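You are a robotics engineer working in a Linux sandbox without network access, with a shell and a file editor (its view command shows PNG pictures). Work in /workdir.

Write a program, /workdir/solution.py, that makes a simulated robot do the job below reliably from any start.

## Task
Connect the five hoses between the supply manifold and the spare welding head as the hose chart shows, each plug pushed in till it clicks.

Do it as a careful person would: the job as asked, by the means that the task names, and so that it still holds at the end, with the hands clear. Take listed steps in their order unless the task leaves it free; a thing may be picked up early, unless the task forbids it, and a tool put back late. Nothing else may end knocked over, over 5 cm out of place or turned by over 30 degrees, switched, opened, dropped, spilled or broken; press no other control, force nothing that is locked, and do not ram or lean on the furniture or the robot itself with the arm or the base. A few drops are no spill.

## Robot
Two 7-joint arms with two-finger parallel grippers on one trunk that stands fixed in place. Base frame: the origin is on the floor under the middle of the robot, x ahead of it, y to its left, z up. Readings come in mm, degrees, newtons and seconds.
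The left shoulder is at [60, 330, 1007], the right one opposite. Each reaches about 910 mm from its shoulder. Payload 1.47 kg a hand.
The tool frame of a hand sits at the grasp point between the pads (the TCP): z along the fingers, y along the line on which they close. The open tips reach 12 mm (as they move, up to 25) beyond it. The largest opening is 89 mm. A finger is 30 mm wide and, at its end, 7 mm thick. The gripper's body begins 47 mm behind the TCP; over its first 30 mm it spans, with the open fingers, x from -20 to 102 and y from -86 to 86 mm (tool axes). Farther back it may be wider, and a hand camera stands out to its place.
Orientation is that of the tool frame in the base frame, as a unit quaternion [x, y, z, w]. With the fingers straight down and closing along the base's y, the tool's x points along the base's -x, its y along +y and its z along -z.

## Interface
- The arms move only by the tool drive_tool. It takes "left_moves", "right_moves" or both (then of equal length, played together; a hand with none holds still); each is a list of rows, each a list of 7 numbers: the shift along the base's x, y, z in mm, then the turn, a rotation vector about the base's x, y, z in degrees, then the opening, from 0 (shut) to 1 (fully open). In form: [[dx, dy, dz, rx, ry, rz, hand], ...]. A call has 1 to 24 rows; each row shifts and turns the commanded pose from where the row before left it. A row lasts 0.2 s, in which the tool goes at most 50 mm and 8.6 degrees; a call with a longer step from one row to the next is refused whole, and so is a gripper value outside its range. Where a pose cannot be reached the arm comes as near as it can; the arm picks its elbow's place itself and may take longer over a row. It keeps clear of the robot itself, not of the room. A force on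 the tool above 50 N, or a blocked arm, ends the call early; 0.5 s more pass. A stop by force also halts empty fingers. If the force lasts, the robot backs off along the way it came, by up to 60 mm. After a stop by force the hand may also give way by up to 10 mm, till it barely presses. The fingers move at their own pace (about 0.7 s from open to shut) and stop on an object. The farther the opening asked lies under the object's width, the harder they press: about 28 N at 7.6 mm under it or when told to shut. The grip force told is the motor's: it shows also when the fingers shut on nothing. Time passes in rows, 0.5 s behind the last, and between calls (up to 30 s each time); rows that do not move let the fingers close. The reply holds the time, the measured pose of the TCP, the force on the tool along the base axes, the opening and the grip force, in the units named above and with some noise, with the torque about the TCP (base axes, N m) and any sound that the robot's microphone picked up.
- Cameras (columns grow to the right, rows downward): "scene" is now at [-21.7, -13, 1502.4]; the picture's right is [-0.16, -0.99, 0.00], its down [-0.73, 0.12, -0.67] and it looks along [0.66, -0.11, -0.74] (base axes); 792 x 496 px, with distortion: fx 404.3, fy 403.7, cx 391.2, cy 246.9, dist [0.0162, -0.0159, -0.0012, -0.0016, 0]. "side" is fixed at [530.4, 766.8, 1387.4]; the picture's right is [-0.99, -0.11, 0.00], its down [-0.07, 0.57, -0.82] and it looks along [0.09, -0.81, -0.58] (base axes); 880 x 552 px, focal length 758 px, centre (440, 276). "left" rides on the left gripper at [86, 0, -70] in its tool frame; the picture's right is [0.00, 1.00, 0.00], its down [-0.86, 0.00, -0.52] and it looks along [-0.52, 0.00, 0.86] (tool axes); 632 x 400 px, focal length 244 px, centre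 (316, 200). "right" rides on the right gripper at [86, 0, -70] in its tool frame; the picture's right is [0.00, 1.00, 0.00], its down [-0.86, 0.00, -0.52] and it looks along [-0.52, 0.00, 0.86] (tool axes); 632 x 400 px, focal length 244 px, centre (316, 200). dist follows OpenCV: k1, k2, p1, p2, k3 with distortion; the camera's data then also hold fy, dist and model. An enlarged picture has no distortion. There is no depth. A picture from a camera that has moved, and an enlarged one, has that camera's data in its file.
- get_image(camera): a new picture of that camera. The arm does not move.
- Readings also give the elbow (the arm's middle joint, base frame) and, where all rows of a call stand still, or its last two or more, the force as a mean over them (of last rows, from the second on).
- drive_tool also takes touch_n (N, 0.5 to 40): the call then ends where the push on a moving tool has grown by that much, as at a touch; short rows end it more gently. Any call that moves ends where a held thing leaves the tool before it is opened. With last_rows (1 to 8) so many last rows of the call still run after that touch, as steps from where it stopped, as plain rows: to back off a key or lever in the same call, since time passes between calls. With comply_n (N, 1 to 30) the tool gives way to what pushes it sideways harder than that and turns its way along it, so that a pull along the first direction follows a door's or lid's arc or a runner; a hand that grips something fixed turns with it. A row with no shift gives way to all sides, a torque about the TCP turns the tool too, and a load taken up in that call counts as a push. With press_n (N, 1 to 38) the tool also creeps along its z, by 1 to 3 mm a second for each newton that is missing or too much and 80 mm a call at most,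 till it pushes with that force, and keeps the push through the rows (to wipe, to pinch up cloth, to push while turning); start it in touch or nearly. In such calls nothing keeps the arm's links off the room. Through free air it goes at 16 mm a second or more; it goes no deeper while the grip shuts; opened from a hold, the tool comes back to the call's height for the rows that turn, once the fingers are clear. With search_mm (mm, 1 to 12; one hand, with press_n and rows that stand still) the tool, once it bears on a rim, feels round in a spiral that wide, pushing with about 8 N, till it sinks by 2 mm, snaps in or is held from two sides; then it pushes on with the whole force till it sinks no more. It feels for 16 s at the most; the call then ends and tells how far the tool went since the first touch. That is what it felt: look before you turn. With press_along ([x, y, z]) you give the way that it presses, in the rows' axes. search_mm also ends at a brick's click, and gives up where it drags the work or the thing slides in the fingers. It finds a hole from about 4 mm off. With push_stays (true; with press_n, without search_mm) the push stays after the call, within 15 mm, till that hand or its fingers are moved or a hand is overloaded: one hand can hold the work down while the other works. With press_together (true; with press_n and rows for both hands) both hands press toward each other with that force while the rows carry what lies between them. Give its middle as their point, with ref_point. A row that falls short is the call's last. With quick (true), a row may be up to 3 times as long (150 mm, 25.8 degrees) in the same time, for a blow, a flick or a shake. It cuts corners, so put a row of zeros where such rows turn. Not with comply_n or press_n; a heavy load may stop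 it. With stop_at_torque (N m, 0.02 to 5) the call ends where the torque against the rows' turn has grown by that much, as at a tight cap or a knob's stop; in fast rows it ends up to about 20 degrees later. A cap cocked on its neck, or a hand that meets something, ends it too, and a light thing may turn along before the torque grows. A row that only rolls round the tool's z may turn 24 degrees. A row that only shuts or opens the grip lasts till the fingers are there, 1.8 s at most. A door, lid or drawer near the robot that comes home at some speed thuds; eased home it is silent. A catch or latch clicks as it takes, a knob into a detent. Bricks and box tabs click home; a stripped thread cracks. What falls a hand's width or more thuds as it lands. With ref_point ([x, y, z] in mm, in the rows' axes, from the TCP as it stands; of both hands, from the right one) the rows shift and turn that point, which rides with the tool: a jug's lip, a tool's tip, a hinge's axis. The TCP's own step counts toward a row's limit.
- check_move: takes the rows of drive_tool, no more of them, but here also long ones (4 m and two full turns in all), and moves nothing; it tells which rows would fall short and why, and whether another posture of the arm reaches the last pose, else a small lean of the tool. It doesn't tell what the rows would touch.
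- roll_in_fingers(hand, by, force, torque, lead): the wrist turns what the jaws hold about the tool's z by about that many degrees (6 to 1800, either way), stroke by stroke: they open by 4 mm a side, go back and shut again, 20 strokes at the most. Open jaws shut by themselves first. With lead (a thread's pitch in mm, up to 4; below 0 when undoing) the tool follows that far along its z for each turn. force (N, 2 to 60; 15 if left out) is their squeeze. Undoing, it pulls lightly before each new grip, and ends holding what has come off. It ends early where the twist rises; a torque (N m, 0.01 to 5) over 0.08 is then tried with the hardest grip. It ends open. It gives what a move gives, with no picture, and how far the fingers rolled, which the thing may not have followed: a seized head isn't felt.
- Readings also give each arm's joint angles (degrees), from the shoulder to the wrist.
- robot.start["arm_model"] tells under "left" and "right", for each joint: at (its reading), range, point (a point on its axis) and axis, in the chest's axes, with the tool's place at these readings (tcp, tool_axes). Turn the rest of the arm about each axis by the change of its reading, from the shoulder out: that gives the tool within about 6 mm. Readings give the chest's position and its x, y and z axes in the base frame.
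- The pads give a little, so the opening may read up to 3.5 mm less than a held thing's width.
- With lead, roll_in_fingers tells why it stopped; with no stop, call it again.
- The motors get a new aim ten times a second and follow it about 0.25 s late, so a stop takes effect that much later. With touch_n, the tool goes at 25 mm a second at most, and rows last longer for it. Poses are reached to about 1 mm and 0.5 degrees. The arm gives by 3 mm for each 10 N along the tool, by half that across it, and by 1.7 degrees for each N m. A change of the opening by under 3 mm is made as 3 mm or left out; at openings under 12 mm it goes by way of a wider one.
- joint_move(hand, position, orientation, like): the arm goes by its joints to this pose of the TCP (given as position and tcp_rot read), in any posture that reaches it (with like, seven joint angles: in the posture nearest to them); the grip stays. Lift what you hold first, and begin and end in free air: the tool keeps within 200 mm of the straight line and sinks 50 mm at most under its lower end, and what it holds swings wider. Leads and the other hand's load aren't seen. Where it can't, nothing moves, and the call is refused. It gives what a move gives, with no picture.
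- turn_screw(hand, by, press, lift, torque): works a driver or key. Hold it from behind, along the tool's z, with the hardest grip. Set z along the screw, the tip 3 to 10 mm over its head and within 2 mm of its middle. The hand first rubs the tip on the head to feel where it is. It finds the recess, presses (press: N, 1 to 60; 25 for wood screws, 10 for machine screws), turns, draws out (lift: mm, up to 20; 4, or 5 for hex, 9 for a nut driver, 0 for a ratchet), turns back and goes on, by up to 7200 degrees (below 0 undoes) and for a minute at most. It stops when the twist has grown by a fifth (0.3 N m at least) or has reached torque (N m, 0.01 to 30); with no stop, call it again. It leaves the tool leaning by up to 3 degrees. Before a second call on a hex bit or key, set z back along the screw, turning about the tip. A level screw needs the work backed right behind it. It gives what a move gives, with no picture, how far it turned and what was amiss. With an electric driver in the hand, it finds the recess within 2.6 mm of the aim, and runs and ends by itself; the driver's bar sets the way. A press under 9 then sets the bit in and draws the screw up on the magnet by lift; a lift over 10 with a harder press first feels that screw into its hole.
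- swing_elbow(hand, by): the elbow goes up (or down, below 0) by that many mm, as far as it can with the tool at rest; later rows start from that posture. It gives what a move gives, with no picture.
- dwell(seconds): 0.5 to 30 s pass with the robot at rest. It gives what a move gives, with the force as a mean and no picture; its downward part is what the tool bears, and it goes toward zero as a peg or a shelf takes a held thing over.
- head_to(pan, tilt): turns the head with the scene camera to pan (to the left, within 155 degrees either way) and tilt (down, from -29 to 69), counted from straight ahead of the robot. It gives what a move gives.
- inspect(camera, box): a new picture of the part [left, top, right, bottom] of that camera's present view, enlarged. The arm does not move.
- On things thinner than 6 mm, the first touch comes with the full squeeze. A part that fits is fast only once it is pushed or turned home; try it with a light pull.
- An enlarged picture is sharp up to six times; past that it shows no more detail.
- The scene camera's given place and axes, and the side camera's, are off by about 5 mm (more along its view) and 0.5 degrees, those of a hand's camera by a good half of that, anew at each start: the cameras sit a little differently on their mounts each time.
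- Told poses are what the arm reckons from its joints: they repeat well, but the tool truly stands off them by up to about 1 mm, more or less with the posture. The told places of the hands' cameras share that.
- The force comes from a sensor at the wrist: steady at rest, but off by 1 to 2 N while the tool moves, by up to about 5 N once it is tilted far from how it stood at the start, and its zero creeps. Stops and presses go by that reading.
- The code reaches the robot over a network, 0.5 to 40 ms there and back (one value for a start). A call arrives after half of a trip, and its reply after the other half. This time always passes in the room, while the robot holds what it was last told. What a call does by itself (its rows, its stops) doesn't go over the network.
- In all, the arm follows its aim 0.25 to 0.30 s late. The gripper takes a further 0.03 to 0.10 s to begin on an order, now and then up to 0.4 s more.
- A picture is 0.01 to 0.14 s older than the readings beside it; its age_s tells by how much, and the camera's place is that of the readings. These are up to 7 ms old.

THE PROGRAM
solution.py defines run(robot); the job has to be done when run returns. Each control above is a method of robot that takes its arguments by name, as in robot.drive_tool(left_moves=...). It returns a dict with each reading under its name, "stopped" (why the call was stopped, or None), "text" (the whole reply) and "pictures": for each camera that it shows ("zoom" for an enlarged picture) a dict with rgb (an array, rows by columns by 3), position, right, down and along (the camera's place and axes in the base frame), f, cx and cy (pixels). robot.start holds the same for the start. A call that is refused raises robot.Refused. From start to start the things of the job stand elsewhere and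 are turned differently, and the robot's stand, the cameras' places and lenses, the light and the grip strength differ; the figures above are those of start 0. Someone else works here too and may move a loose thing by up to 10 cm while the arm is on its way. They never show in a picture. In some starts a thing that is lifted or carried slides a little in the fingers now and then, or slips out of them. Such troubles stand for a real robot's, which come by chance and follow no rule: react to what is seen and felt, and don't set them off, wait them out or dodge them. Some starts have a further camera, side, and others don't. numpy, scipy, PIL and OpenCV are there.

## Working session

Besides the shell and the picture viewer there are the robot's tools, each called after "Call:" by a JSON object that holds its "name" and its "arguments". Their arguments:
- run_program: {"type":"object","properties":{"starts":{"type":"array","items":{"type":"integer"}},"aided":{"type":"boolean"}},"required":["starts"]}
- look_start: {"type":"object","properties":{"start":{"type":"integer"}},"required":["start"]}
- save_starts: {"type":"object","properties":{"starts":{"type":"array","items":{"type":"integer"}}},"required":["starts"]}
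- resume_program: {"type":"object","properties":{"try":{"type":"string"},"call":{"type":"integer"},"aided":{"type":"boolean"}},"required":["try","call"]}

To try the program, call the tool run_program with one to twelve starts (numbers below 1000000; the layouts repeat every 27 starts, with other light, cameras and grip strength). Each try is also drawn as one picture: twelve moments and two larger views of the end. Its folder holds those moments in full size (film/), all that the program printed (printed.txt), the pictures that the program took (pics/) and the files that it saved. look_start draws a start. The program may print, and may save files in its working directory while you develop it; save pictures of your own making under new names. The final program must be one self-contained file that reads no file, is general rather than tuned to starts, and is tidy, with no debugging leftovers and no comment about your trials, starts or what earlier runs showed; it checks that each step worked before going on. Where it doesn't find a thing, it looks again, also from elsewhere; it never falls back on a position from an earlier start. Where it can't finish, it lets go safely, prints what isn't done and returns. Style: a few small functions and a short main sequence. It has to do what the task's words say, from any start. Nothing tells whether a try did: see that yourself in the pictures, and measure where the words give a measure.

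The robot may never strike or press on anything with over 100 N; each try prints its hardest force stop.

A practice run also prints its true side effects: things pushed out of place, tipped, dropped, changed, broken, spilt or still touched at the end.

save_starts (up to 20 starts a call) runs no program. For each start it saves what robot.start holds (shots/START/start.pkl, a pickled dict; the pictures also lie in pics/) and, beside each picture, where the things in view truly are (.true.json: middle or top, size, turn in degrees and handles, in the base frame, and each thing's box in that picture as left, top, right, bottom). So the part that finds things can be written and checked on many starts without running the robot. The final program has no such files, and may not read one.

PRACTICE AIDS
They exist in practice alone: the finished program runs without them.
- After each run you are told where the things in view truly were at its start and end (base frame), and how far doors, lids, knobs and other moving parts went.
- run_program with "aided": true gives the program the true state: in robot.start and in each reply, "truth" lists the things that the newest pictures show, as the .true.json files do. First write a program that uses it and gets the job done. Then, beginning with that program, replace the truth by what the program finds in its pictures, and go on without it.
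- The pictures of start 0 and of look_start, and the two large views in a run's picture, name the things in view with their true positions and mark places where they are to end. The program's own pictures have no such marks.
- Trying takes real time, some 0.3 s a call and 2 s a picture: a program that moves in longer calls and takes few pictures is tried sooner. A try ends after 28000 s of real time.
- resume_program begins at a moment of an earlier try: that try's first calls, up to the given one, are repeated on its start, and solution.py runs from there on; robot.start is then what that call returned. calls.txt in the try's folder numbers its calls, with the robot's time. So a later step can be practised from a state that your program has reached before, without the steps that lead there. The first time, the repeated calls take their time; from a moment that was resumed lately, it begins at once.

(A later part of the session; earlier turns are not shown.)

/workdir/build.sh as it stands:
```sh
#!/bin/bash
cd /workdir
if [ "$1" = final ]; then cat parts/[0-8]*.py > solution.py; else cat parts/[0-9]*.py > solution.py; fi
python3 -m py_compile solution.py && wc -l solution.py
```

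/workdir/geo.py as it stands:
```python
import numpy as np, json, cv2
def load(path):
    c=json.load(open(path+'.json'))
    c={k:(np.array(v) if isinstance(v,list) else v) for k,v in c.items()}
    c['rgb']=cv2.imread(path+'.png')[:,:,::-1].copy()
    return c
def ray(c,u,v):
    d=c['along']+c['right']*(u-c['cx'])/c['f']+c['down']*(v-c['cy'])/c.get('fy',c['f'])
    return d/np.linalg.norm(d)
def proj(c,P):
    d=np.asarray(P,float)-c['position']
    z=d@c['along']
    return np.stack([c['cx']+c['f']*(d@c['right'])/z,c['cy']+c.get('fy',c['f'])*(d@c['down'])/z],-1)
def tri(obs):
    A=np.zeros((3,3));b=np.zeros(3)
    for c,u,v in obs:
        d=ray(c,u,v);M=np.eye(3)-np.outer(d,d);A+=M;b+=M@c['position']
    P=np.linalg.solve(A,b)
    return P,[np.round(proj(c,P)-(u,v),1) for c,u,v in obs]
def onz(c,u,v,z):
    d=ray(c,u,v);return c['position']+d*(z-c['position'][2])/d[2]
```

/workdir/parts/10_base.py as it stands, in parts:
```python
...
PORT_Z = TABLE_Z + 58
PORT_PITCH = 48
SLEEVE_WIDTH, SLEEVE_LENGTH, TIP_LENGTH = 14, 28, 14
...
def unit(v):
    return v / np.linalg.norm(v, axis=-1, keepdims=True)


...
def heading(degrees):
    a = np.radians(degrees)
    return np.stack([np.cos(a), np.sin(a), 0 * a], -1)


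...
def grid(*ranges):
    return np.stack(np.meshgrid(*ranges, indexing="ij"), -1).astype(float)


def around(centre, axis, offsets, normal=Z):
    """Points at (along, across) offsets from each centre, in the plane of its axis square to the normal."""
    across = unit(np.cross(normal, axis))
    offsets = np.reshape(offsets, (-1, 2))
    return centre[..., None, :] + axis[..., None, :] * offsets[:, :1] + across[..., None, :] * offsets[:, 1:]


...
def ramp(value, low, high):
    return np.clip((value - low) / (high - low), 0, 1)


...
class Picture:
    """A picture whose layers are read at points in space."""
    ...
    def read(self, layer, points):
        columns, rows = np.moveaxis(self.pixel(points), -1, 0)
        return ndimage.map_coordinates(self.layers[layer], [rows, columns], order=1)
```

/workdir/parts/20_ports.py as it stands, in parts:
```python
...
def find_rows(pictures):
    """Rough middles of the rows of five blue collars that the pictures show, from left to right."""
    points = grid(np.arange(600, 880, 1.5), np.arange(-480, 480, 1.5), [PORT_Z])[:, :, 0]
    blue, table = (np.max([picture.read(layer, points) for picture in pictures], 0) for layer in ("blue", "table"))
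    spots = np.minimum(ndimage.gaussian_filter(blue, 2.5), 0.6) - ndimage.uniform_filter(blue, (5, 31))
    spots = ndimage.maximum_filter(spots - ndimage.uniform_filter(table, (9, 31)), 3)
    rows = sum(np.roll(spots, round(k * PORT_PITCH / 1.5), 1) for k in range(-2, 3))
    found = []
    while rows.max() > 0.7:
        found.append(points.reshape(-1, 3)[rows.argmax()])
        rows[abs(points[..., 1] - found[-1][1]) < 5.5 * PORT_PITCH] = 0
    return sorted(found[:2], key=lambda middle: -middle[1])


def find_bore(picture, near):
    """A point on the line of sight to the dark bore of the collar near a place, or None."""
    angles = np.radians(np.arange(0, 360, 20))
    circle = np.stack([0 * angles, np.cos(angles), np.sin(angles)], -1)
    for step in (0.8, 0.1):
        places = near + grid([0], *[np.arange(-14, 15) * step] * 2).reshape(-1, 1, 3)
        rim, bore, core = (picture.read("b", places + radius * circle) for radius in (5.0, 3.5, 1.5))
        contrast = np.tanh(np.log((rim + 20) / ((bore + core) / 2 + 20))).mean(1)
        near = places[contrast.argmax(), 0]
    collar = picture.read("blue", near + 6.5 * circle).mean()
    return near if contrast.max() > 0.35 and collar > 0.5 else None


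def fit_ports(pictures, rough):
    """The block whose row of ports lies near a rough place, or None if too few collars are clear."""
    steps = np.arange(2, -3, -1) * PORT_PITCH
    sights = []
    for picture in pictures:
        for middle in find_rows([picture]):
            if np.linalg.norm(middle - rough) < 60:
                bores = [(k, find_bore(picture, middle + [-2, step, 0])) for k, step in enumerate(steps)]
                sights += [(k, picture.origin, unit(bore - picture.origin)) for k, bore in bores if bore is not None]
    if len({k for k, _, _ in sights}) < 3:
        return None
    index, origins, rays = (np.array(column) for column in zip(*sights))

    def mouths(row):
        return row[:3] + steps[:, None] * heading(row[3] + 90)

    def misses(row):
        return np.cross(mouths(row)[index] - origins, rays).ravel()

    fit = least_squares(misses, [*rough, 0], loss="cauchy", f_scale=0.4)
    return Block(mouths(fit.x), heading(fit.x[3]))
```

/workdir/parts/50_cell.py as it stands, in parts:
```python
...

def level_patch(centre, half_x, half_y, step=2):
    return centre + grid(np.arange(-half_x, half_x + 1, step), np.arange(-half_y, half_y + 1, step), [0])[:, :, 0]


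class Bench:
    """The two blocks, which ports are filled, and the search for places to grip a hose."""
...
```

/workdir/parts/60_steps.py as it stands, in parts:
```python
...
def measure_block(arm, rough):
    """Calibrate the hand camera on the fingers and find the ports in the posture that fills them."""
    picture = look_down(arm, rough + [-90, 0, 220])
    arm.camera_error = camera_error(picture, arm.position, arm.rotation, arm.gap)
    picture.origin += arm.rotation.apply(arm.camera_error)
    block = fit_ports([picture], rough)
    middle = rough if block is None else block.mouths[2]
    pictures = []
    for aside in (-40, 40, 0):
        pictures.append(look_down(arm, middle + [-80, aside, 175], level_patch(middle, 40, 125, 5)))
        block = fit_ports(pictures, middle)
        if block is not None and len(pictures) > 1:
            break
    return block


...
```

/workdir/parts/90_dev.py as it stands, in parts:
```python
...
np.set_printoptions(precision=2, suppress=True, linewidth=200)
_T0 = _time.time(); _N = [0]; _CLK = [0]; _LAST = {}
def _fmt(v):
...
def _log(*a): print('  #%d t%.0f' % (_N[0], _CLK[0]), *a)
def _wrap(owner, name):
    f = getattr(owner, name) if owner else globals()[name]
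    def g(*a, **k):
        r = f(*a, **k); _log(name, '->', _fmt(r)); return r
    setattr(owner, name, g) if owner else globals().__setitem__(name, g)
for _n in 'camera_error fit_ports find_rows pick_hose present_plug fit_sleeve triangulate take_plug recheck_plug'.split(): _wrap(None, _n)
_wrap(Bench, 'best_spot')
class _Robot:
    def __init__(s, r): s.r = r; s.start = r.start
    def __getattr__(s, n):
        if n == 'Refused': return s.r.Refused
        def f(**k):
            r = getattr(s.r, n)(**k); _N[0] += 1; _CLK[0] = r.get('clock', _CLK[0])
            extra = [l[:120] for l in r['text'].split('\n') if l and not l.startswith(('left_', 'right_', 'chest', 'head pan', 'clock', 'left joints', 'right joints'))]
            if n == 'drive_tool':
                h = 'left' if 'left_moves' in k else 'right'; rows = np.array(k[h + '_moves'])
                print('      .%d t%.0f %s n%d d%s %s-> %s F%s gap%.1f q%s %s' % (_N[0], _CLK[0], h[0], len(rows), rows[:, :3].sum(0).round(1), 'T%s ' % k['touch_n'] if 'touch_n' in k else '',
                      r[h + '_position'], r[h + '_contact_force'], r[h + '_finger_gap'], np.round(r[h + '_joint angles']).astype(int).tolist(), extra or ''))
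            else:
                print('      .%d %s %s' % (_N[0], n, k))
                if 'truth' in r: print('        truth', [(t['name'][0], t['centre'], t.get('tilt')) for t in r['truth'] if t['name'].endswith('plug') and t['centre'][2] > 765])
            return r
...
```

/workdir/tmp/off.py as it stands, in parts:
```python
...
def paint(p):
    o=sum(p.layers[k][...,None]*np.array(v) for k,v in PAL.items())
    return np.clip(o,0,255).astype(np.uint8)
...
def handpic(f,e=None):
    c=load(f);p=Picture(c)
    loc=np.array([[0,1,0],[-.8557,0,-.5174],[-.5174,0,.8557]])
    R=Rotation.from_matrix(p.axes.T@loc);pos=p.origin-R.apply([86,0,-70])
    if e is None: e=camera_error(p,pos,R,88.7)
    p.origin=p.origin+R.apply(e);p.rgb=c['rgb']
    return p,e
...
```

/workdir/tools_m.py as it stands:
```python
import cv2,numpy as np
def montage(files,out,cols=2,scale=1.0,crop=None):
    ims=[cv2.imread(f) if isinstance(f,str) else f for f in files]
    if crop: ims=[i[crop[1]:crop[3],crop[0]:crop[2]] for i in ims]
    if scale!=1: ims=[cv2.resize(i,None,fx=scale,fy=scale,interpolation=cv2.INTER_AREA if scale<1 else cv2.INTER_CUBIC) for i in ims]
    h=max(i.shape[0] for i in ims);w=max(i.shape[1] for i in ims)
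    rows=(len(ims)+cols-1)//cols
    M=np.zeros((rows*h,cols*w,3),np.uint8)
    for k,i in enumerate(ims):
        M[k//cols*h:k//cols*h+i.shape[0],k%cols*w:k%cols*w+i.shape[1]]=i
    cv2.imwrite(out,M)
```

View /workdir/tmp/a.png

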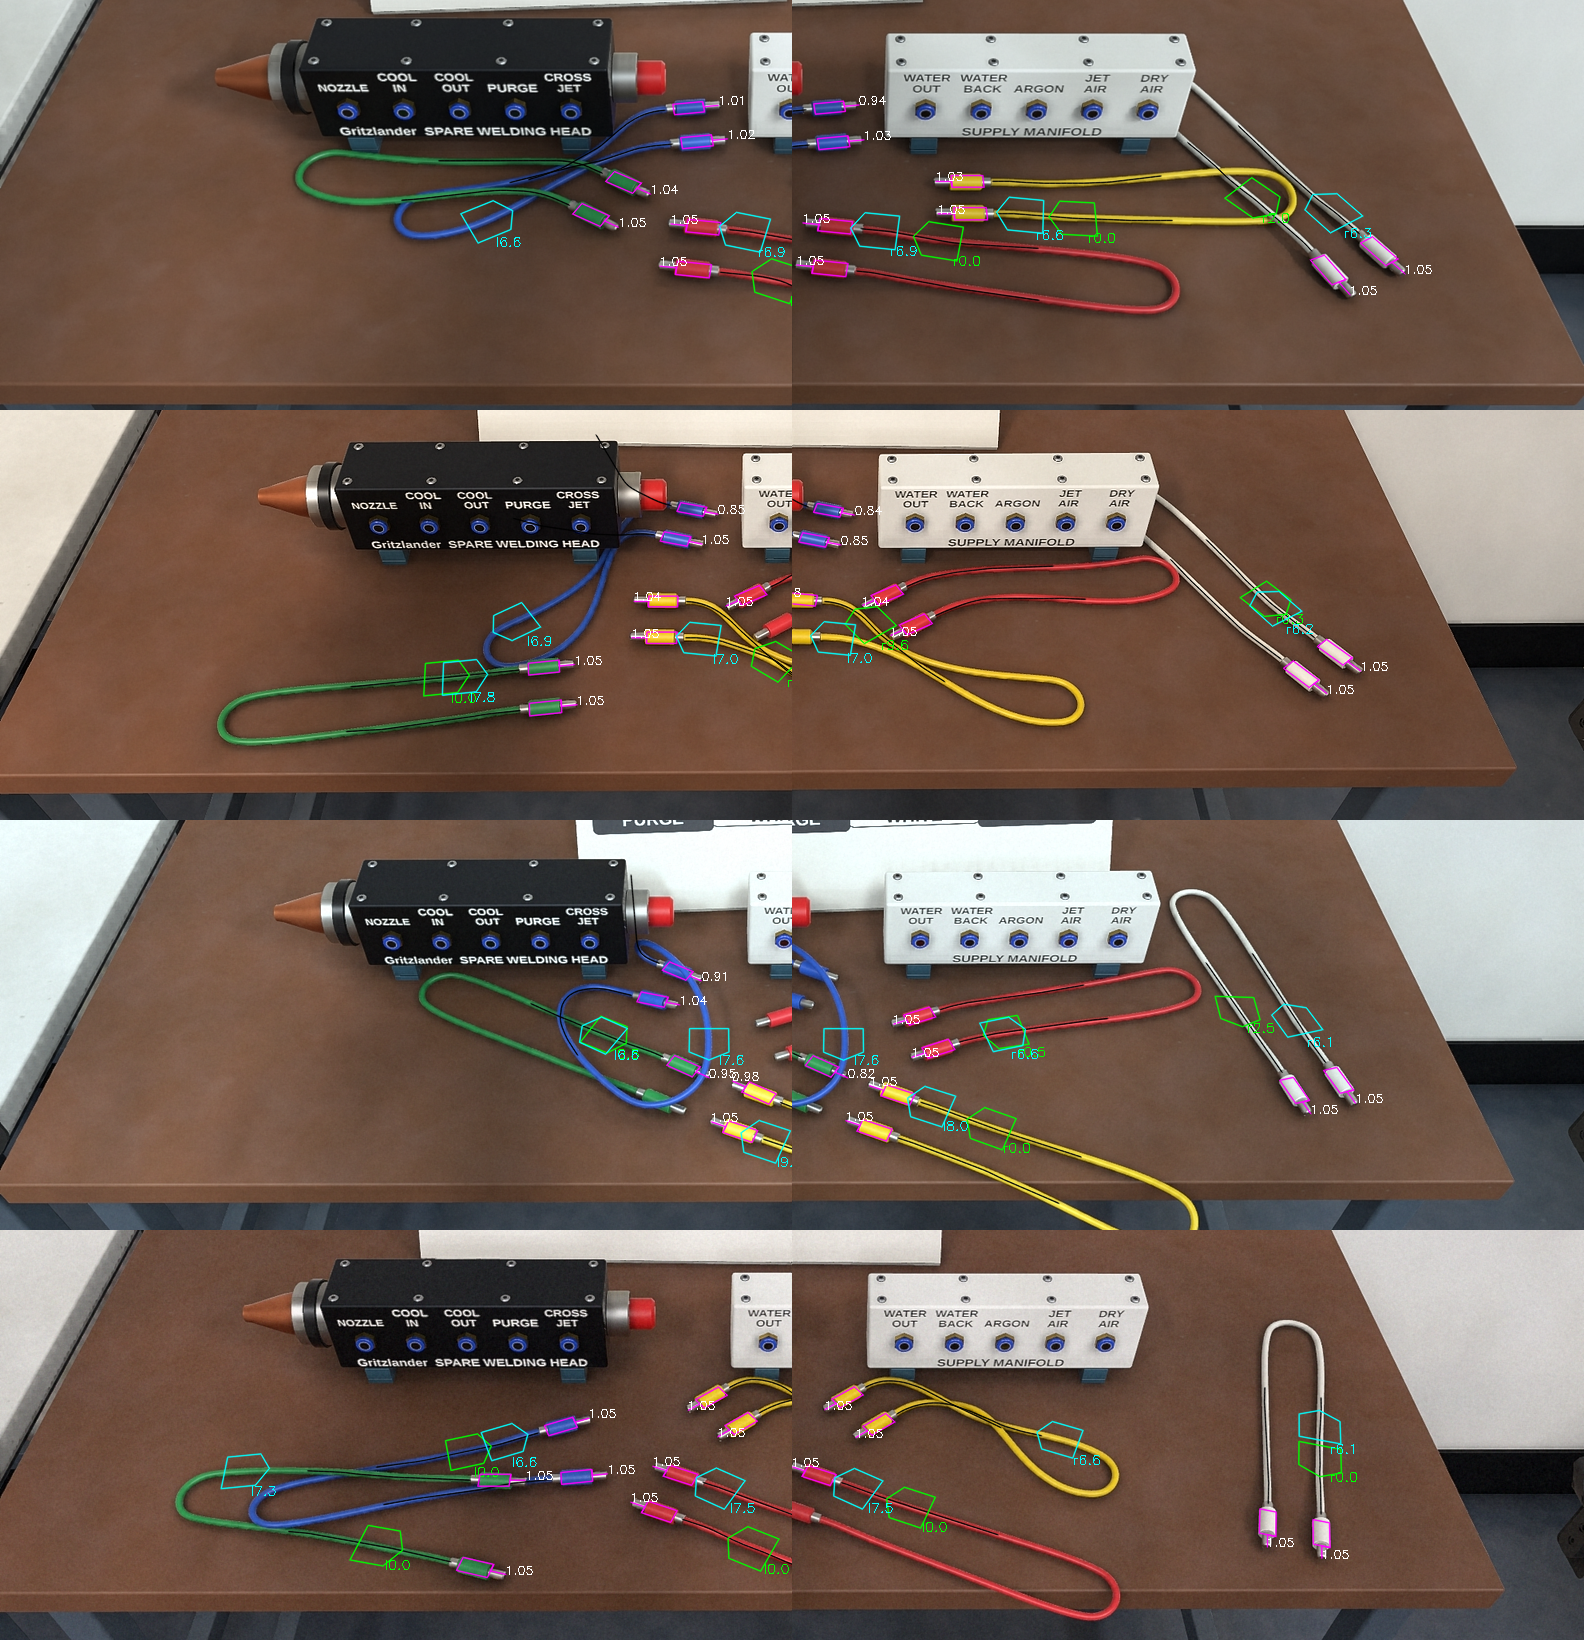

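Call:
{"name": "run_program", "arguments": {"starts": [0], "aided": true}}

```text
start 0: the program crashed; ended at 26 s after 18 calls; force stops 0; side effects: none; picture: runs/013_start0/film.png
truly, at the start (base frame, mm): blue hose middle [695.0, 156.0, 746.0]; blue hose plug middle [771.0, 22.0, 747.0], turned -30.0 degrees; blue hose plug middle [731.0, 43.0, 747.0], turned 149.0 degrees; red hose middle [672.0, -244.0, 744.0]; red hose plug middle [634.0, -102.0, 747.0], turned -150.0 degrees; red hose plug middle [673.0, -79.0, 747.0], turned 37.0 degrees; green hose middle [630.0, 154.0, 744.0]; green hose plug middle [686.0, -1.0, 747.0], turned -36.0 degrees; green hose plug middle [641.0, -11.0, 747.0], turned -126.0 degrees; yellow hose middle [570.0, -135.0, 744.0]; yellow hose plug middle [525.0, 23.0, 747.0], turned 48.0 degrees; yellow hose plug middle [570.0, 29.0, 747.0], turned 151.0 degrees; white hose middle [781.0, -374.0, 744.0]; white hose plug middle [625.0, -425.0, 747.0], turned -92.0 degrees; white hose plug middle [617.0, -380.0, 747.0], turned 100.0 degrees
truly, at the end (base frame, mm): blue hose middle [695.0, 156.0, 746.0]; blue hose plug middle [771.0, 22.0, 747.0], turned -30.0 degrees; blue hose plug middle [731.0, 43.0, 747.0], turned 149.0 degrees; red hose middle [672.0, -244.0, 744.0]; red hose plug middle [634.0, -102.0, 747.0], turned -150.0 degrees; red hose plug middle [673.0, -79.0, 747.0], turned 37.0 degrees; green hose middle [630.0, 154.0, 744.0]; green hose plug middle [686.0, -1.0, 747.0], turned -36.0 degrees; green hose plug middle [641.0, -11.0, 747.0], turned -126.0 degrees; yellow hose middle [570.0, -135.0, 744.0]; yellow hose plug middle [525.0, 23.0, 747.0], turned 48.0 degrees; yellow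 hose plug middle [570.0, 29.0, 747.0], turned 151.0 degrees; white hose middle [781.0, -374.0, 744.0]; white hose plug middle [625.0, -425.0, 747.0], turned -92.0 degrees; white hose plug middle [617.0, -380.0, 747.0], turned 100.0 degrees
 []
      .6 get_image {'camera': 'scene'}
        truth []
      .7 inspect {'camera': 'scene', 'box': [123, 175, 417, 308]}
        truth []
      .8 inspect {'camera': 'scene', 'box': [362, 175, 656, 308]}
        truth []
  #8 t14 find_rows -> [[733.5 222.  798. ], [ 744. -156.  798.]]
      .9 t18 l n10 d[ 265.4 -257.   -86.9] -> [604.0, 223.0, 914.1] F[0.0, -0.2, 0.1] gap88.7 q[32, 6, -21, 132, -16, 14, 26] 
      .10 get_image {'camera': 'left'}
        truth []
  #10 t18 camera_error -> [-2.    1.25 -0.75]
  #10 t18 find_rows -> []
  #10 t18 fit_ports -> None
      .11 t19 l n2 d[ 10.  -41.  -44.7] -> [613.5, 181.7, 868.9] F[0.1, -0.2, 0.4] gap88.7 q[36, 15, -21, 129, -19, 8, 35] 
      .12 inspect {'camera': 'left', 'box': [82, 24, 435, 138]}
        truth []
  #12 t19 find_rows -> []
  #12 t19 fit_ports -> None
      .13 t20 l n3 d[ 0.5 80.3  0.5] -> [614.3, 262.5, 870.3] F[0.1, 0.0, 0.3] gap88.7 q[20, 12, -14, 133, -10, 5, 17] 
      .14 inspect {'camera': 'left', 'box': [196, 27, 547, 139]}
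        truth []
  #14 t20 find_rows -> []
  #14 t20 find_rows -> []
  #14 t20 fit_ports -> None
      .15 t22 l n2 d[ -0.3 -40.5  -0.9] -> [614.9, 221.0, 868.2] F[0.1, -0.2, 0.1] gap88.7 q[28, 14, -17, 131, -15, 6, 26] 
      .16 inspect {'camera': 'left', 'box': [133, 23, 488, 141]}
        truth []
  #16 t22 find_rows -> []
  #16 t22 find_rows -> []
  #16 t22 find_rows -> []
  #16 t22 fit_ports -> None
      .17 t23 l n2 d[ 0.   0.  31.8] -> [614.1, 221.1, 900.9] F[0.0, -0.3, 0.1] gap88.7 q[28, 9, -17, 130, -15, 12, 25] 
      .18 t26 l n10 d[-274.1  258.9   99.1] -> [340.7, 479.6, 999.5] F[-0.2, -0.2, 0.3] gap88.7 q[11, -37, -32, 139, -19, 75, -9] 
  #18 t26 find_rows -> [[733.5 222.  798. ]]
  #18 t26 find_rows -> [[ 744. -156.  798.]]
  #18 t26 fit_ports -> Block([730.26 222.14 808.38] yaw 0.33)
Traceback (most recent call last):
  File "solution.py", line 748, in run
    _run(_Robot(robot)); print('END calls', _N[0], 'clock', _CLK[0], 'real', round(_time.time() - _T0))
    ~~~~^^^^^^^^^^^^^^^
  File "solution.py", line 693, in run
    shifts.append(0 if seen is None else blocks[arm.name].mouths[2] - seen.mouths[2])
                                         ^^^^^^^^^^^^^^^^^^^^^^^
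AttributeError: 'NoneType' object has no attribute 'mouths'
```

```bash
cd /workdir && head -8 runs/013_start0/printed.txt; cat > tmp/f.py <<'E'
from off import *
outs=[]
for f in ['runs/013_start0/pics/010_left','runs/013_start0/pics/012_zoom']:
    c=load(f);p=Picture(c);print(c['rgb'].shape);outs+=[c['rgb'][:,:,::-1],paint(p),(p.layers['table'][...,None]*[255,255,255]).astype(np.uint8)]
montage(outs,'tmp/a.png',3,0.8)
E
python3 tmp/f.py
```

```text
      .1 t6 l n24 d[-66.1 248.2 -22.5] -> [344.3, 458.2, 1003.1] F[0.2, -0.2, 0.2] gap88.7 q[20, -41, -34, 140, -22, 77, -16] 
      .2 t6 l n2 d[-5.5 20.7 -1.9] -> [338.6, 479.0, 1001.3] F[-0.1, -0.4, 0.2] gap88.7 q[15, -40, -34, 139, -21, 76, -8] 
      .3 t12 r n24 d[ -92.4 -309.9  -33.3] -> [346.5, -454.3, 1002.8] F[0.0, 0.3, -0.1] gap88.7 q[19, -40, -34, 140, -21, 77, -16] 
      .4 t13 r n2 d[ -7.7 -25.8  -2.8] -> [338.2, -480.1, 999.5] F[0.0, 0.2, -0.1] gap88.7 q[14, -39, -34, 140, -21, 76, -8] 
      .5 head_to {'pan': 0, 'tilt': 50}
        truth []
      .6 get_image {'camera': 'scene'}
        truth []Traceback (most recent call last):
  File "/workdir/tmp/f.py", line 4, in <module>
    c=load(f);p=Picture(c);print(c['rgb'].shape);outs+=[c['rgb'][:,:,::-1],paint(p),(p.layers['table'][...,None]*[255,255,255]).astype(np.uint8)]
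  File "/workdir/geo.py", line 3, in load
    c=json.load(open(path+'.json'))
                ~~~~^^^^^^^^^^^^^^
FileNotFoundError: [Errno 2] No such file or directory: 'runs/013_start0/pics/010_left.json'
```

View /workdir/tmp/a.png

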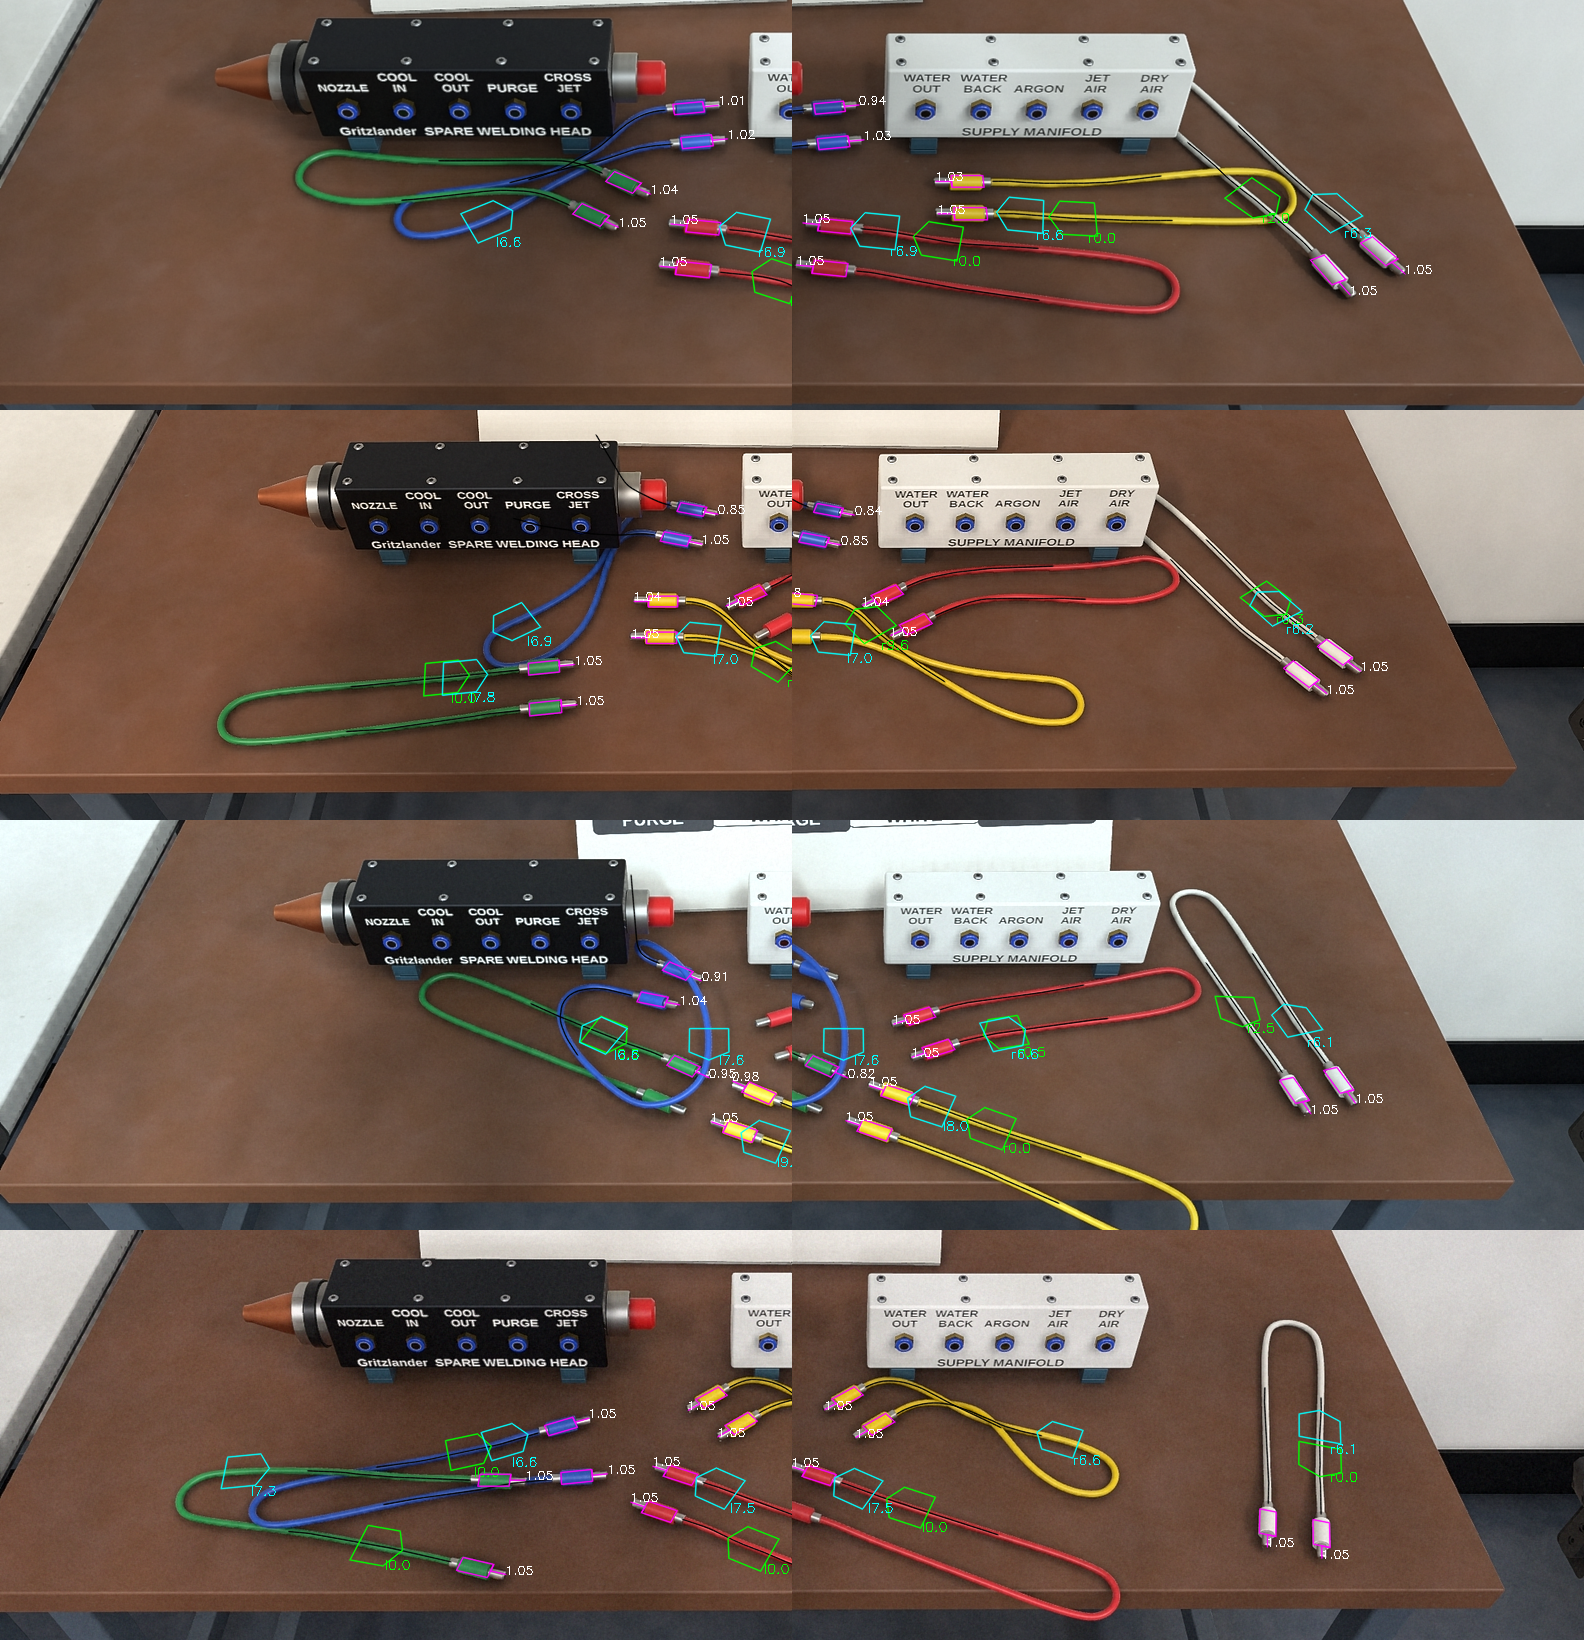

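```bash
cd /workdir && rm -f tmp/a.png; ls runs/013_start0/pics | grep png; sed -i 's/010_left/011_left/; s/012_zoom/013_zoom/' tmp/f.py; python3 tmp/f.py; head -12 runs/013_start0/calls.txt | cut -c1-150
```

```text
000_left.png
000_right.png
000_scene.png
000_side.png
008_scene.png
009_zoom.png
010_zoom.png
012_left.png
014_zoom.png
017_zoom.png
019_zoom.png
1 5.5 s drive_tool
2 6.4 s drive_tool
3 11.8 s drive_tool
4 12.7 s drive_tool
5 13.9 s head_to
6 13.9 s get_image
7 14.0 s inspect
8 14.1 s inspect
9 17.5 s drive_tool
10 17.5 s get_image
11 18.8 s drive_tool
12 18.8 s inspectTraceback (most recent call last):
  File "/workdir/tmp/f.py", line 4, in <module>
    c=load(f);p=Picture(c);print(c['rgb'].shape);outs+=[c['rgb'][:,:,::-1],paint(p),(p.layers['table'][...,None]*[255,255,255]).astype(np.uint8)]
  File "/workdir/geo.py", line 3, in load
    c=json.load(open(path+'.json'))
                ~~~~^^^^^^^^^^^^^^
FileNotFoundError: [Errno 2] No such file or directory: 'runs/013_start0/pics/011_left.json'
```

View /workdir/tmp/a.png

```text
The path /workdir/tmp/a.png does not exist. Please provide a valid path.
```

```bash
cd /workdir && cat >> tmp/off.py <<'E'
def pics(run):
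    import re
    fs=[f[:-4] for f in glob.glob(f'/workdir/runs/{run}/pics/*.png') if '/000_' not in f]
    return sorted(fs,key=lambda f:int(f.split('/')[-1].split('_')[0]))
E
python3 - <<'E'
s=open('/workdir/parts/90_dev.py').read()
s=s.replace("""                print('      .%d %s %s' % (_N[0], n, k))
                if 'truth' in r: print('        truth', [(t['name'][0], t['centre'], t.get('tilt')) for t in r['truth'] if t['name'].endswith('plug') and t['centre'][2] > 765])""",
"""                T = [(t['name'][0], t['centre'], t.get('tilt')) for t in r.get('truth', []) if t['name'].endswith('plug') and t['centre'][2] > 765]
                print('      .%d %s %s' % (_N[0], n, k), 'p%d' % _P[0] if n in ('inspect', 'get_image') else '', T or '')
                _P[0] += n in ('inspect', 'get_image')""").replace("_LAST = {}","_P = [0]")
open('/workdir/parts/90_dev.py','w').write(s)
E
cat > tmp/f.py <<'E'
from off import *
outs=[]
for f in pics('013_start0')[3:5]:
    c=load(f);p=Picture(c);print(c['rgb'].shape);outs+=[c['rgb'][:,:,::-1],paint(p),(p.layers['table'][...,None]*[255,255,255]).astype(np.uint8)]
montage(outs,'tmp/a.png',3,0.8)
E
python3 tmp/f.py
```

```text
(400, 632, 3)
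(400, 632, 3)
```

View /workdir/tmp/a.png

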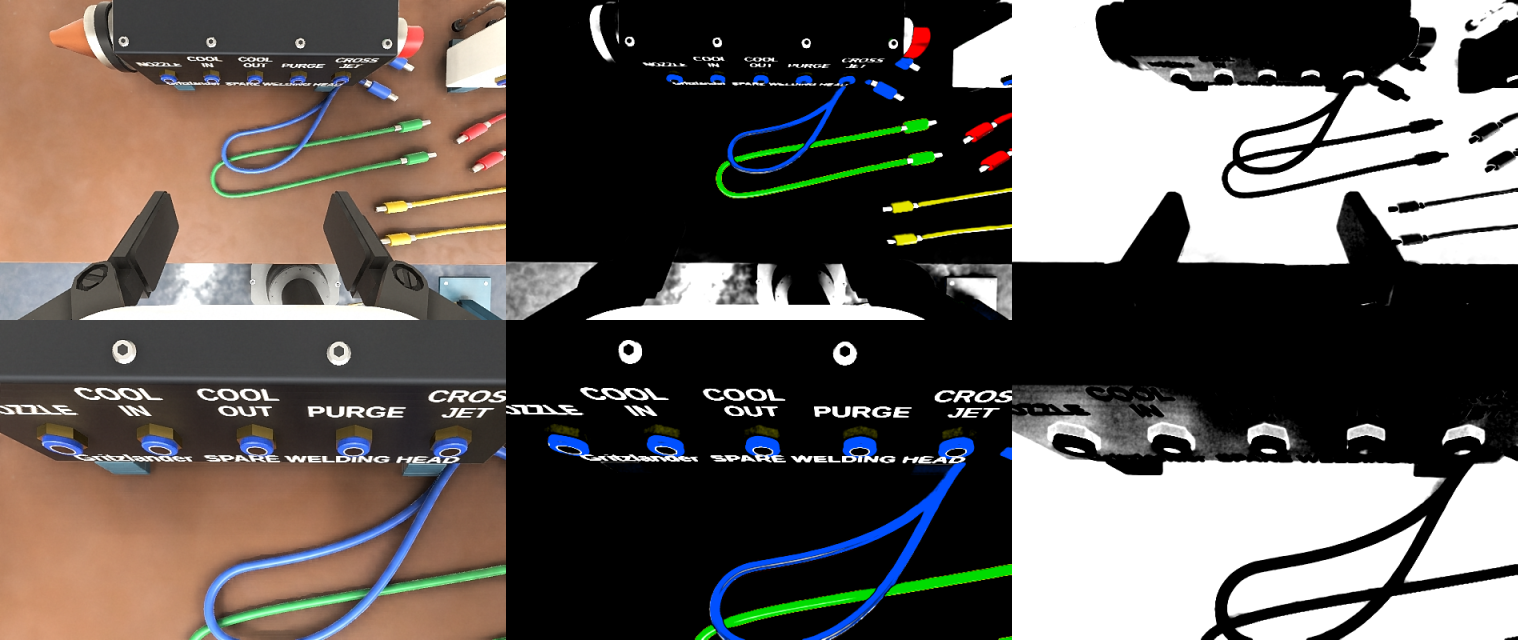

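```bash
cd /workdir && python3 - <<'E'
s=open('parts/20_ports.py').read()
a=s.index('def find_bore');b=s.index('    if len({k for')
s=s[:a]+'''def bore_likeness(picture, places):
    """How much each place looks like a port's mouth: a dark bore in a bright rim in a blue collar."""
    circle = heading(np.arange(0, 360, 20.0))[:, [2, 0, 1]]
    places = places[..., None, :]
    rim, bore, core = (picture.read("b", places + radius * circle) for radius in (5.0, 3.5, 1.5))
    contrast = np.tanh(np.log((rim + 20) / ((bore + core) / 2 + 20))).mean(-1)
    return contrast * ramp(picture.read("blue", places + 7 * circle).mean(-1), 0.1, 0.5)


def find_bores(picture, rough):
    """Lines of sight (port index, origin, direction) to the bores of the row near a rough middle."""
    rows = level_patch(rough, 36, 20, 1).reshape(-1, 1, 3) + PORT_STEPS[:, None] * Y
    row = rows[np.clip(bore_likeness(picture, rows), 0, 1).sum(1).argmax()]
    for index, place in enumerate(row):
        for step in (0.5, 0.08):
            places = place + grid([0], *[np.arange(-10, 11) * step] * 2).reshape(-1, 3)
            likeness = bore_likeness(picture, places)
            place = places[likeness.argmax()]
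        if likeness.max() > 0.3:
            yield index, picture.origin, unit(place - picture.origin)


def fit_ports(pictures, rough):
    """The block whose row of ports lies near a rough place, or None if too few bores are clear."""
    sights = [sight for picture in pictures for sight in find_bores(picture, rough)]
'''+s[b:]
s=s.replace("row[:3] + steps[:, None]","row[:3] + PORT_STEPS[:, None]")
s=s.replace("sum(np.roll(spots, round(k * PORT_PITCH / 1.5), 1) for k in range(-2, 3))","sum(np.roll(spots, round(step / 1.5), 1) for step in PORT_STEPS)").replace("< 5.5 * PORT_PITCH]","< 260]")
open('parts/20_ports.py','w').write(s)
s=open('parts/10_base.py').read()
s=s.replace("PORT_PITCH = 48","PORT_STEPS = 48 * np.arange(2, -3, -1)")
lp='''def level_patch(centre, half_x, half_y, step=2):
    return centre + grid(np.arange(-half_x, half_x + 1, step), np.arange(-half_y, half_y + 1, step), [0])[:, :, 0]


'''
s=s.replace("def around(",lp+"def around(")
open('parts/10_base.py','w').write(s)
s=open('parts/50_cell.py').read().replace(lp,'');open('parts/50_cell.py','w').write(s)
s=open('parts/60_steps.py').read()
s=s.replace("rough + [-90, 0, 220]","rough + [-125, 0, 230]").replace("middle + [-80, aside, 175], level_patch(middle, 40, 125, 5)","middle + [-105, aside, 175], level_patch(middle, 30, 118, 4)")
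s=s.replace("for aside in (-40, 40, 0):","for aside in (-50, 50, 0):")
open('parts/60_steps.py','w').write(s)
s=open('parts/90_dev.py').read()
s=s.replace("_wrap(Bench, 'best_spot')","""_wrap(Bench, 'best_spot')
_fp = fit_ports
def fit_ports(pictures, rough):
    if len(pictures) == 2 and pictures[0].origin[2] < 1200:
        S = [{k: (o, d) for k, o, d in find_bores(p, rough)} for p in pictures]; P = {}
        for k in set(S[0]) & set(S[1]):
            (o0, d0), (o1, d1) = S[0][k], S[1][k]
            t = np.linalg.lstsq(np.c_[d0, -d1], o1 - o0, rcond=None)[0]; P[k] = (o0 + t[0] * d0 + o1 + t[1] * d1) / 2
        _log('stereo', np.array([P[k] for k in sorted(P)]).round(2).tolist())
    return _fp(pictures, rough)""")
open('parts/90_dev.py','w').write(s)
E
cat > tmp/f.py <<'E'
from off import *
np.set_printoptions(precision=2,suppress=True)
for s in [2,3,4,7,8,14,17,19]:
    d=f'runs/012_start{s}/pics/'
    ps=[Picture(load(d+n)) for n in ('009_zoom','010_zoom')];B=find_rows(ps)
    for b,n,z,sp in ((B[0],'012_left','013_zoom',ps[0]),(B[1],'020_right','021_zoom',ps[1])):
        p,e=handpic(d+n);q,_=handpic(d+z,e)
        print(s,*[(len(list(find_bores(pp,b))),(fit_ports([pp],b) or [np.zeros((5,3))])[0][2]) for pp in (sp,p,q)])
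for f in pics('013_start0')[3:]:
    p,_=handpic(f,np.array([-2,1.25,-.75]));b=np.array([733.5,222,798]);print(len(list(find_bores(p,b))),(fit_ports([p],b) or [np.zeros((5,3))])[0][2])
E
python3 tmp/f.py; ./build.sh
```

```text
2 (5, array([707.61, 214.46, 805.98])) (5, array([726.04, 221.07, 797.34])) (4, array([725.79, 221.13, 797.21]))
2 (5, array([ 705.35, -165.51,  807.19])) (5, array([ 725.19, -161.32,  797.03])) (4, array([ 725.65, -161.6 ,  796.94]))
3 (5, array([727.12, 219.24, 794.77])) (5, array([727.18, 219.98, 799.05])) (4, array([726.96, 220.2 , 798.84]))
3 (5, array([ 726.49, -160.91,  798.34])) (5, array([ 726.66, -160.58,  798.6 ])) (4, array([ 726.83, -160.53,  798.68]))
4 (5, array([722.64, 213.68, 793.87])) (5, array([725.49, 219.51, 797.22])) (4, array([725.24, 219.35, 797.34]))
4 (5, array([ 718.95, -166.52,  799.49])) (5, array([ 726.  , -157.38,  797.08])) (5, array([ 726.01, -157.3 ,  797.11]))
7 (5, array([724.47, 229.34, 798.05])) (5, array([724.46, 219.35, 798.04])) (4, array([724.5 , 219.34, 797.9 ]))
7 (5, array([ 728.74, -150.53,  794.12])) (5, array([ 725.11, -159.96,  796.49])) (5, array([ 725.18, -159.91,  796.4 ]))
8 (5, array([728.49, 226.17, 785.7 ])) (5, array([724.87, 218.8 , 798.  ])) (4, array([724.89, 218.75, 797.89]))
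8 (5, array([ 731.5 , -153.59,  781.75])) (5, array([ 725.73, -161.42,  797.44])) (4, array([ 725.83, -161.36,  797.43]))
14 (5, array([730.99, 217.16, 801.73])) (5, array([727.51, 220.91, 798.28])) (4, array([727.43, 220.98, 798.26]))
14 (5, array([ 728.57, -162.91,  804.72])) (5, array([ 726.04, -160.53,  798.02])) (4, array([ 726.08, -160.52,  797.99]))
17 (5, array([726.54, 219.79, 795.  ])) (5, array([726.05, 220.28, 798.54])) (4, array([725.85, 220.16, 798.68]))
17 (5, array([ 725.25, -160.13,  796.63])) (5, array([ 724.92, -160.77,  798.02])) (5, array([ 725.28, -160.77,  797.83]))
19 (5, array([726.82, 223.07, 817.94])) (5, array([725.62, 219.81, 797.89])) (4, array([725.63, 219.91, 797.81]))
19 (5, array([ 729.49, -156.65,  812.02])) (5, array([ 723.69, -160.11,  796.67])) (4, array([ 723.94, -159.94,  796.52]))
5 [724.2  219.91 797.42]
5 [724.35 219.77 797.56]
5 [724.12 219.6  797.35]
5 [724.4  219.8  797.49]
761 solution.py
```

Call:
{"name": "run_program", "arguments": {"starts": [0], "aided": true}}

```text
start 0: the program ran to its end; ended at 1171 s after 570 calls; force stops 0; side effects: none; picture: runs/014_start0/film.png
truly, at the start (base frame, mm): blue hose middle [695.0, 156.0, 746.0]; blue hose plug middle [771.0, 22.0, 747.0], turned -30.0 degrees; blue hose plug middle [731.0, 43.0, 747.0], turned 149.0 degrees; red hose middle [672.0, -244.0, 744.0]; red hose plug middle [634.0, -102.0, 747.0], turned -150.0 degrees; red hose plug middle [673.0, -79.0, 747.0], turned 37.0 degrees; green hose middle [630.0, 154.0, 744.0]; green hose plug middle [686.0, -1.0, 747.0], turned -36.0 degrees; green hose plug middle [641.0, -11.0, 747.0], turned -126.0 degrees; yellow hose middle [570.0, -135.0, 744.0]; yellow hose plug middle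 [525.0, 23.0, 747.0], turned 48.0 degrees; yellow hose plug middle [570.0, 29.0, 747.0], turned 151.0 degrees; white hose middle [781.0, -374.0, 744.0]; white hose plug middle [625.0, -425.0, 747.0], turned -92.0 degrees; white hose plug middle [617.0, -380.0, 747.0], turned 100.0 degrees
truly, at the end (base frame, mm): blue hose middle [686.0, 147.0, 745.0]; blue hose plug middle [772.0, 22.0, 747.0], turned -25.0 degrees; blue hose plug middle [733.0, 39.0, 747.0], turned -22.0 degrees; red hose middle [590.0, 85.0, 777.0]; red hose plug middle [718.0, 220.0, 798.0], turned -91.0 degrees; red hose plug middle [711.0, -110.0, 797.0], turned -96.0 degrees; green hose middle [626.0, 75.0, 789.0]; green hose plug middle [718.0, 315.0, 798.0], turned 91.0 degrees; green hose plug middle [716.0, -159.0, 798.0], turned -93.0 degrees; yellow hose middle [536.0, 183.0, 744.0]; yellow hose plug middle [676.0, 112.0, 747.0], turned -106.0 degrees; yellow hose plug middle [664.0, 80.0, 749.0], turned 168.0 degrees; white hose middle [782.0, -374.0, 744.0]; white hose plug middle [625.0, -425.0, 747.0], turned -92.0 degrees; white hose plug middle [617.0, -380.0, 747.0], turned 99.0 degrees
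79.5, 1000.1] F[0.4, 0.2, 0.7] gap23.6 q[-144, 51, 133, 137, -35, 84, 6] 
      .558 inspect {'camera': 'scene', 'box': [123, 176, 418, 308]} p90 [('r', [718.0, 220.0, 798.0], 90), ('r', [711.0, -110.0, 797.0], 92), ('g', [718.0, 315.0, 798.0], 91), ('g', [716.0, -159.0, 798.0], 91)]
      .559 inspect {'camera': 'scene', 'box': [362, 176, 657, 308]} p91 [('r', [718.0, 220.0, 798.0], 90), ('r', [711.0, -110.0, 797.0], 92), ('g', [718.0, 315.0, 798.0], 91), ('g', [716.0, -159.0, 798.0], 91)]
  #559 t1147 best_spot -> Spot(14.1 red left [532. 130. 743.] az38 None)
      .560 t1151 l n11 d[ 235.3 -316.   -82.1] -> [575.7, 163.0, 917.0] F[0.3, 0.0, 0.3] gap23.6 q[-120, -23, 132, 104, 19, 62, 42] 
      .561 get_image {'camera': 'left'} p92 [('r', [718.0, 220.0, 798.0], 90), ('r', [711.0, -110.0, 797.0], 92), ('g', [718.0, 315.0, 798.0], 91), ('g', [716.0, -159.0, 798.0], 91)]
      .562 t1152 l n2 d[-43.7 -31.  -27. ] -> [531.9, 132.2, 890.6] F[0.2, 0.0, 0.3] gap23.6 q[-114, -18, 133, 114, 16, 55, 48] 
      .563 t1154 l n5 d[  0.1  -0.2 -85.6] -> [532.2, 132.0, 804.8] F[0.2, 0.0, 0.6] gap23.6 q[-118, -28, 139, 117, 26, 44, 42] 
      .564 t1159 l n24 d[ -0.2   0.  -44.2] T4 -> [532.1, 132.2, 765.2] F[-0.2, 0.3, 1.0] gap23.6 q[-120, -33, 142, 117, 32, 40, 38] ['stopped in row 21 (left hand): the force on the tool changed by as much as was asked; the commanded pose now lies on the']
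      .565 t1160 l n1 d[0. 0. 0.] -> [532.1, 132.2, 765.2] F[0.1, 0.0, 0.6] gap5.3 q[-120, -33, 142, 118, 32, 40, 38] 
  #565 t1160 pick_hose -> Spot(14.1 red left [532. 132. 743.] az38 None)
      .566 t1161 l n3 d[ 0.  0. 20.] T12 -> [531.6, 132.1, 784.9] F[-0.5, -0.2, 0.0] gap5.3 q[-118, -30, 139, 118, 30, 42, 40] 
      .567 t1166 l n12 d[68.4 89.9 15.1] T12 -> [600.2, 222.0, 800.7] F[-0.1, -2.0, 0.0] gap5.3 q[-132, -36, 138, 107, 31, 49, 28] 
      .568 t1167 l n1 d[0. 0. 0.] -> [599.9, 222.2, 800.4] F[-0.2, -0.6, -0.1] gap24.5 q[-132, -36, 138, 107, 31, 49, 29] 
      .569 t1169 l n4 d[ 0.   0.  99.6] -> [600.0, 222.1, 900.3] F[0.2, 0.2, 0.1] gap24.5 q[-127, -27, 132, 103, 22, 61, 34] 
      .570 t1171 l n10 d[-260.   257.9   99.7] -> [339.8, 480.4, 1000.2] F[0.4, -0.1, 0.2] gap24.5 q[-146, 50, 134, 138, -34, 83, 5] 
not done: blue hose to COOL IN
not done: blue hose to WATER OUT
not done: red hose to WATER BACK
not done: yellow hose to CROSS JET
not done: yellow hose to JET AIR
not done: white hose to PURGE
not done: white hose to DRY AIR
END calls 570 clock 1171.3 real 2331
```

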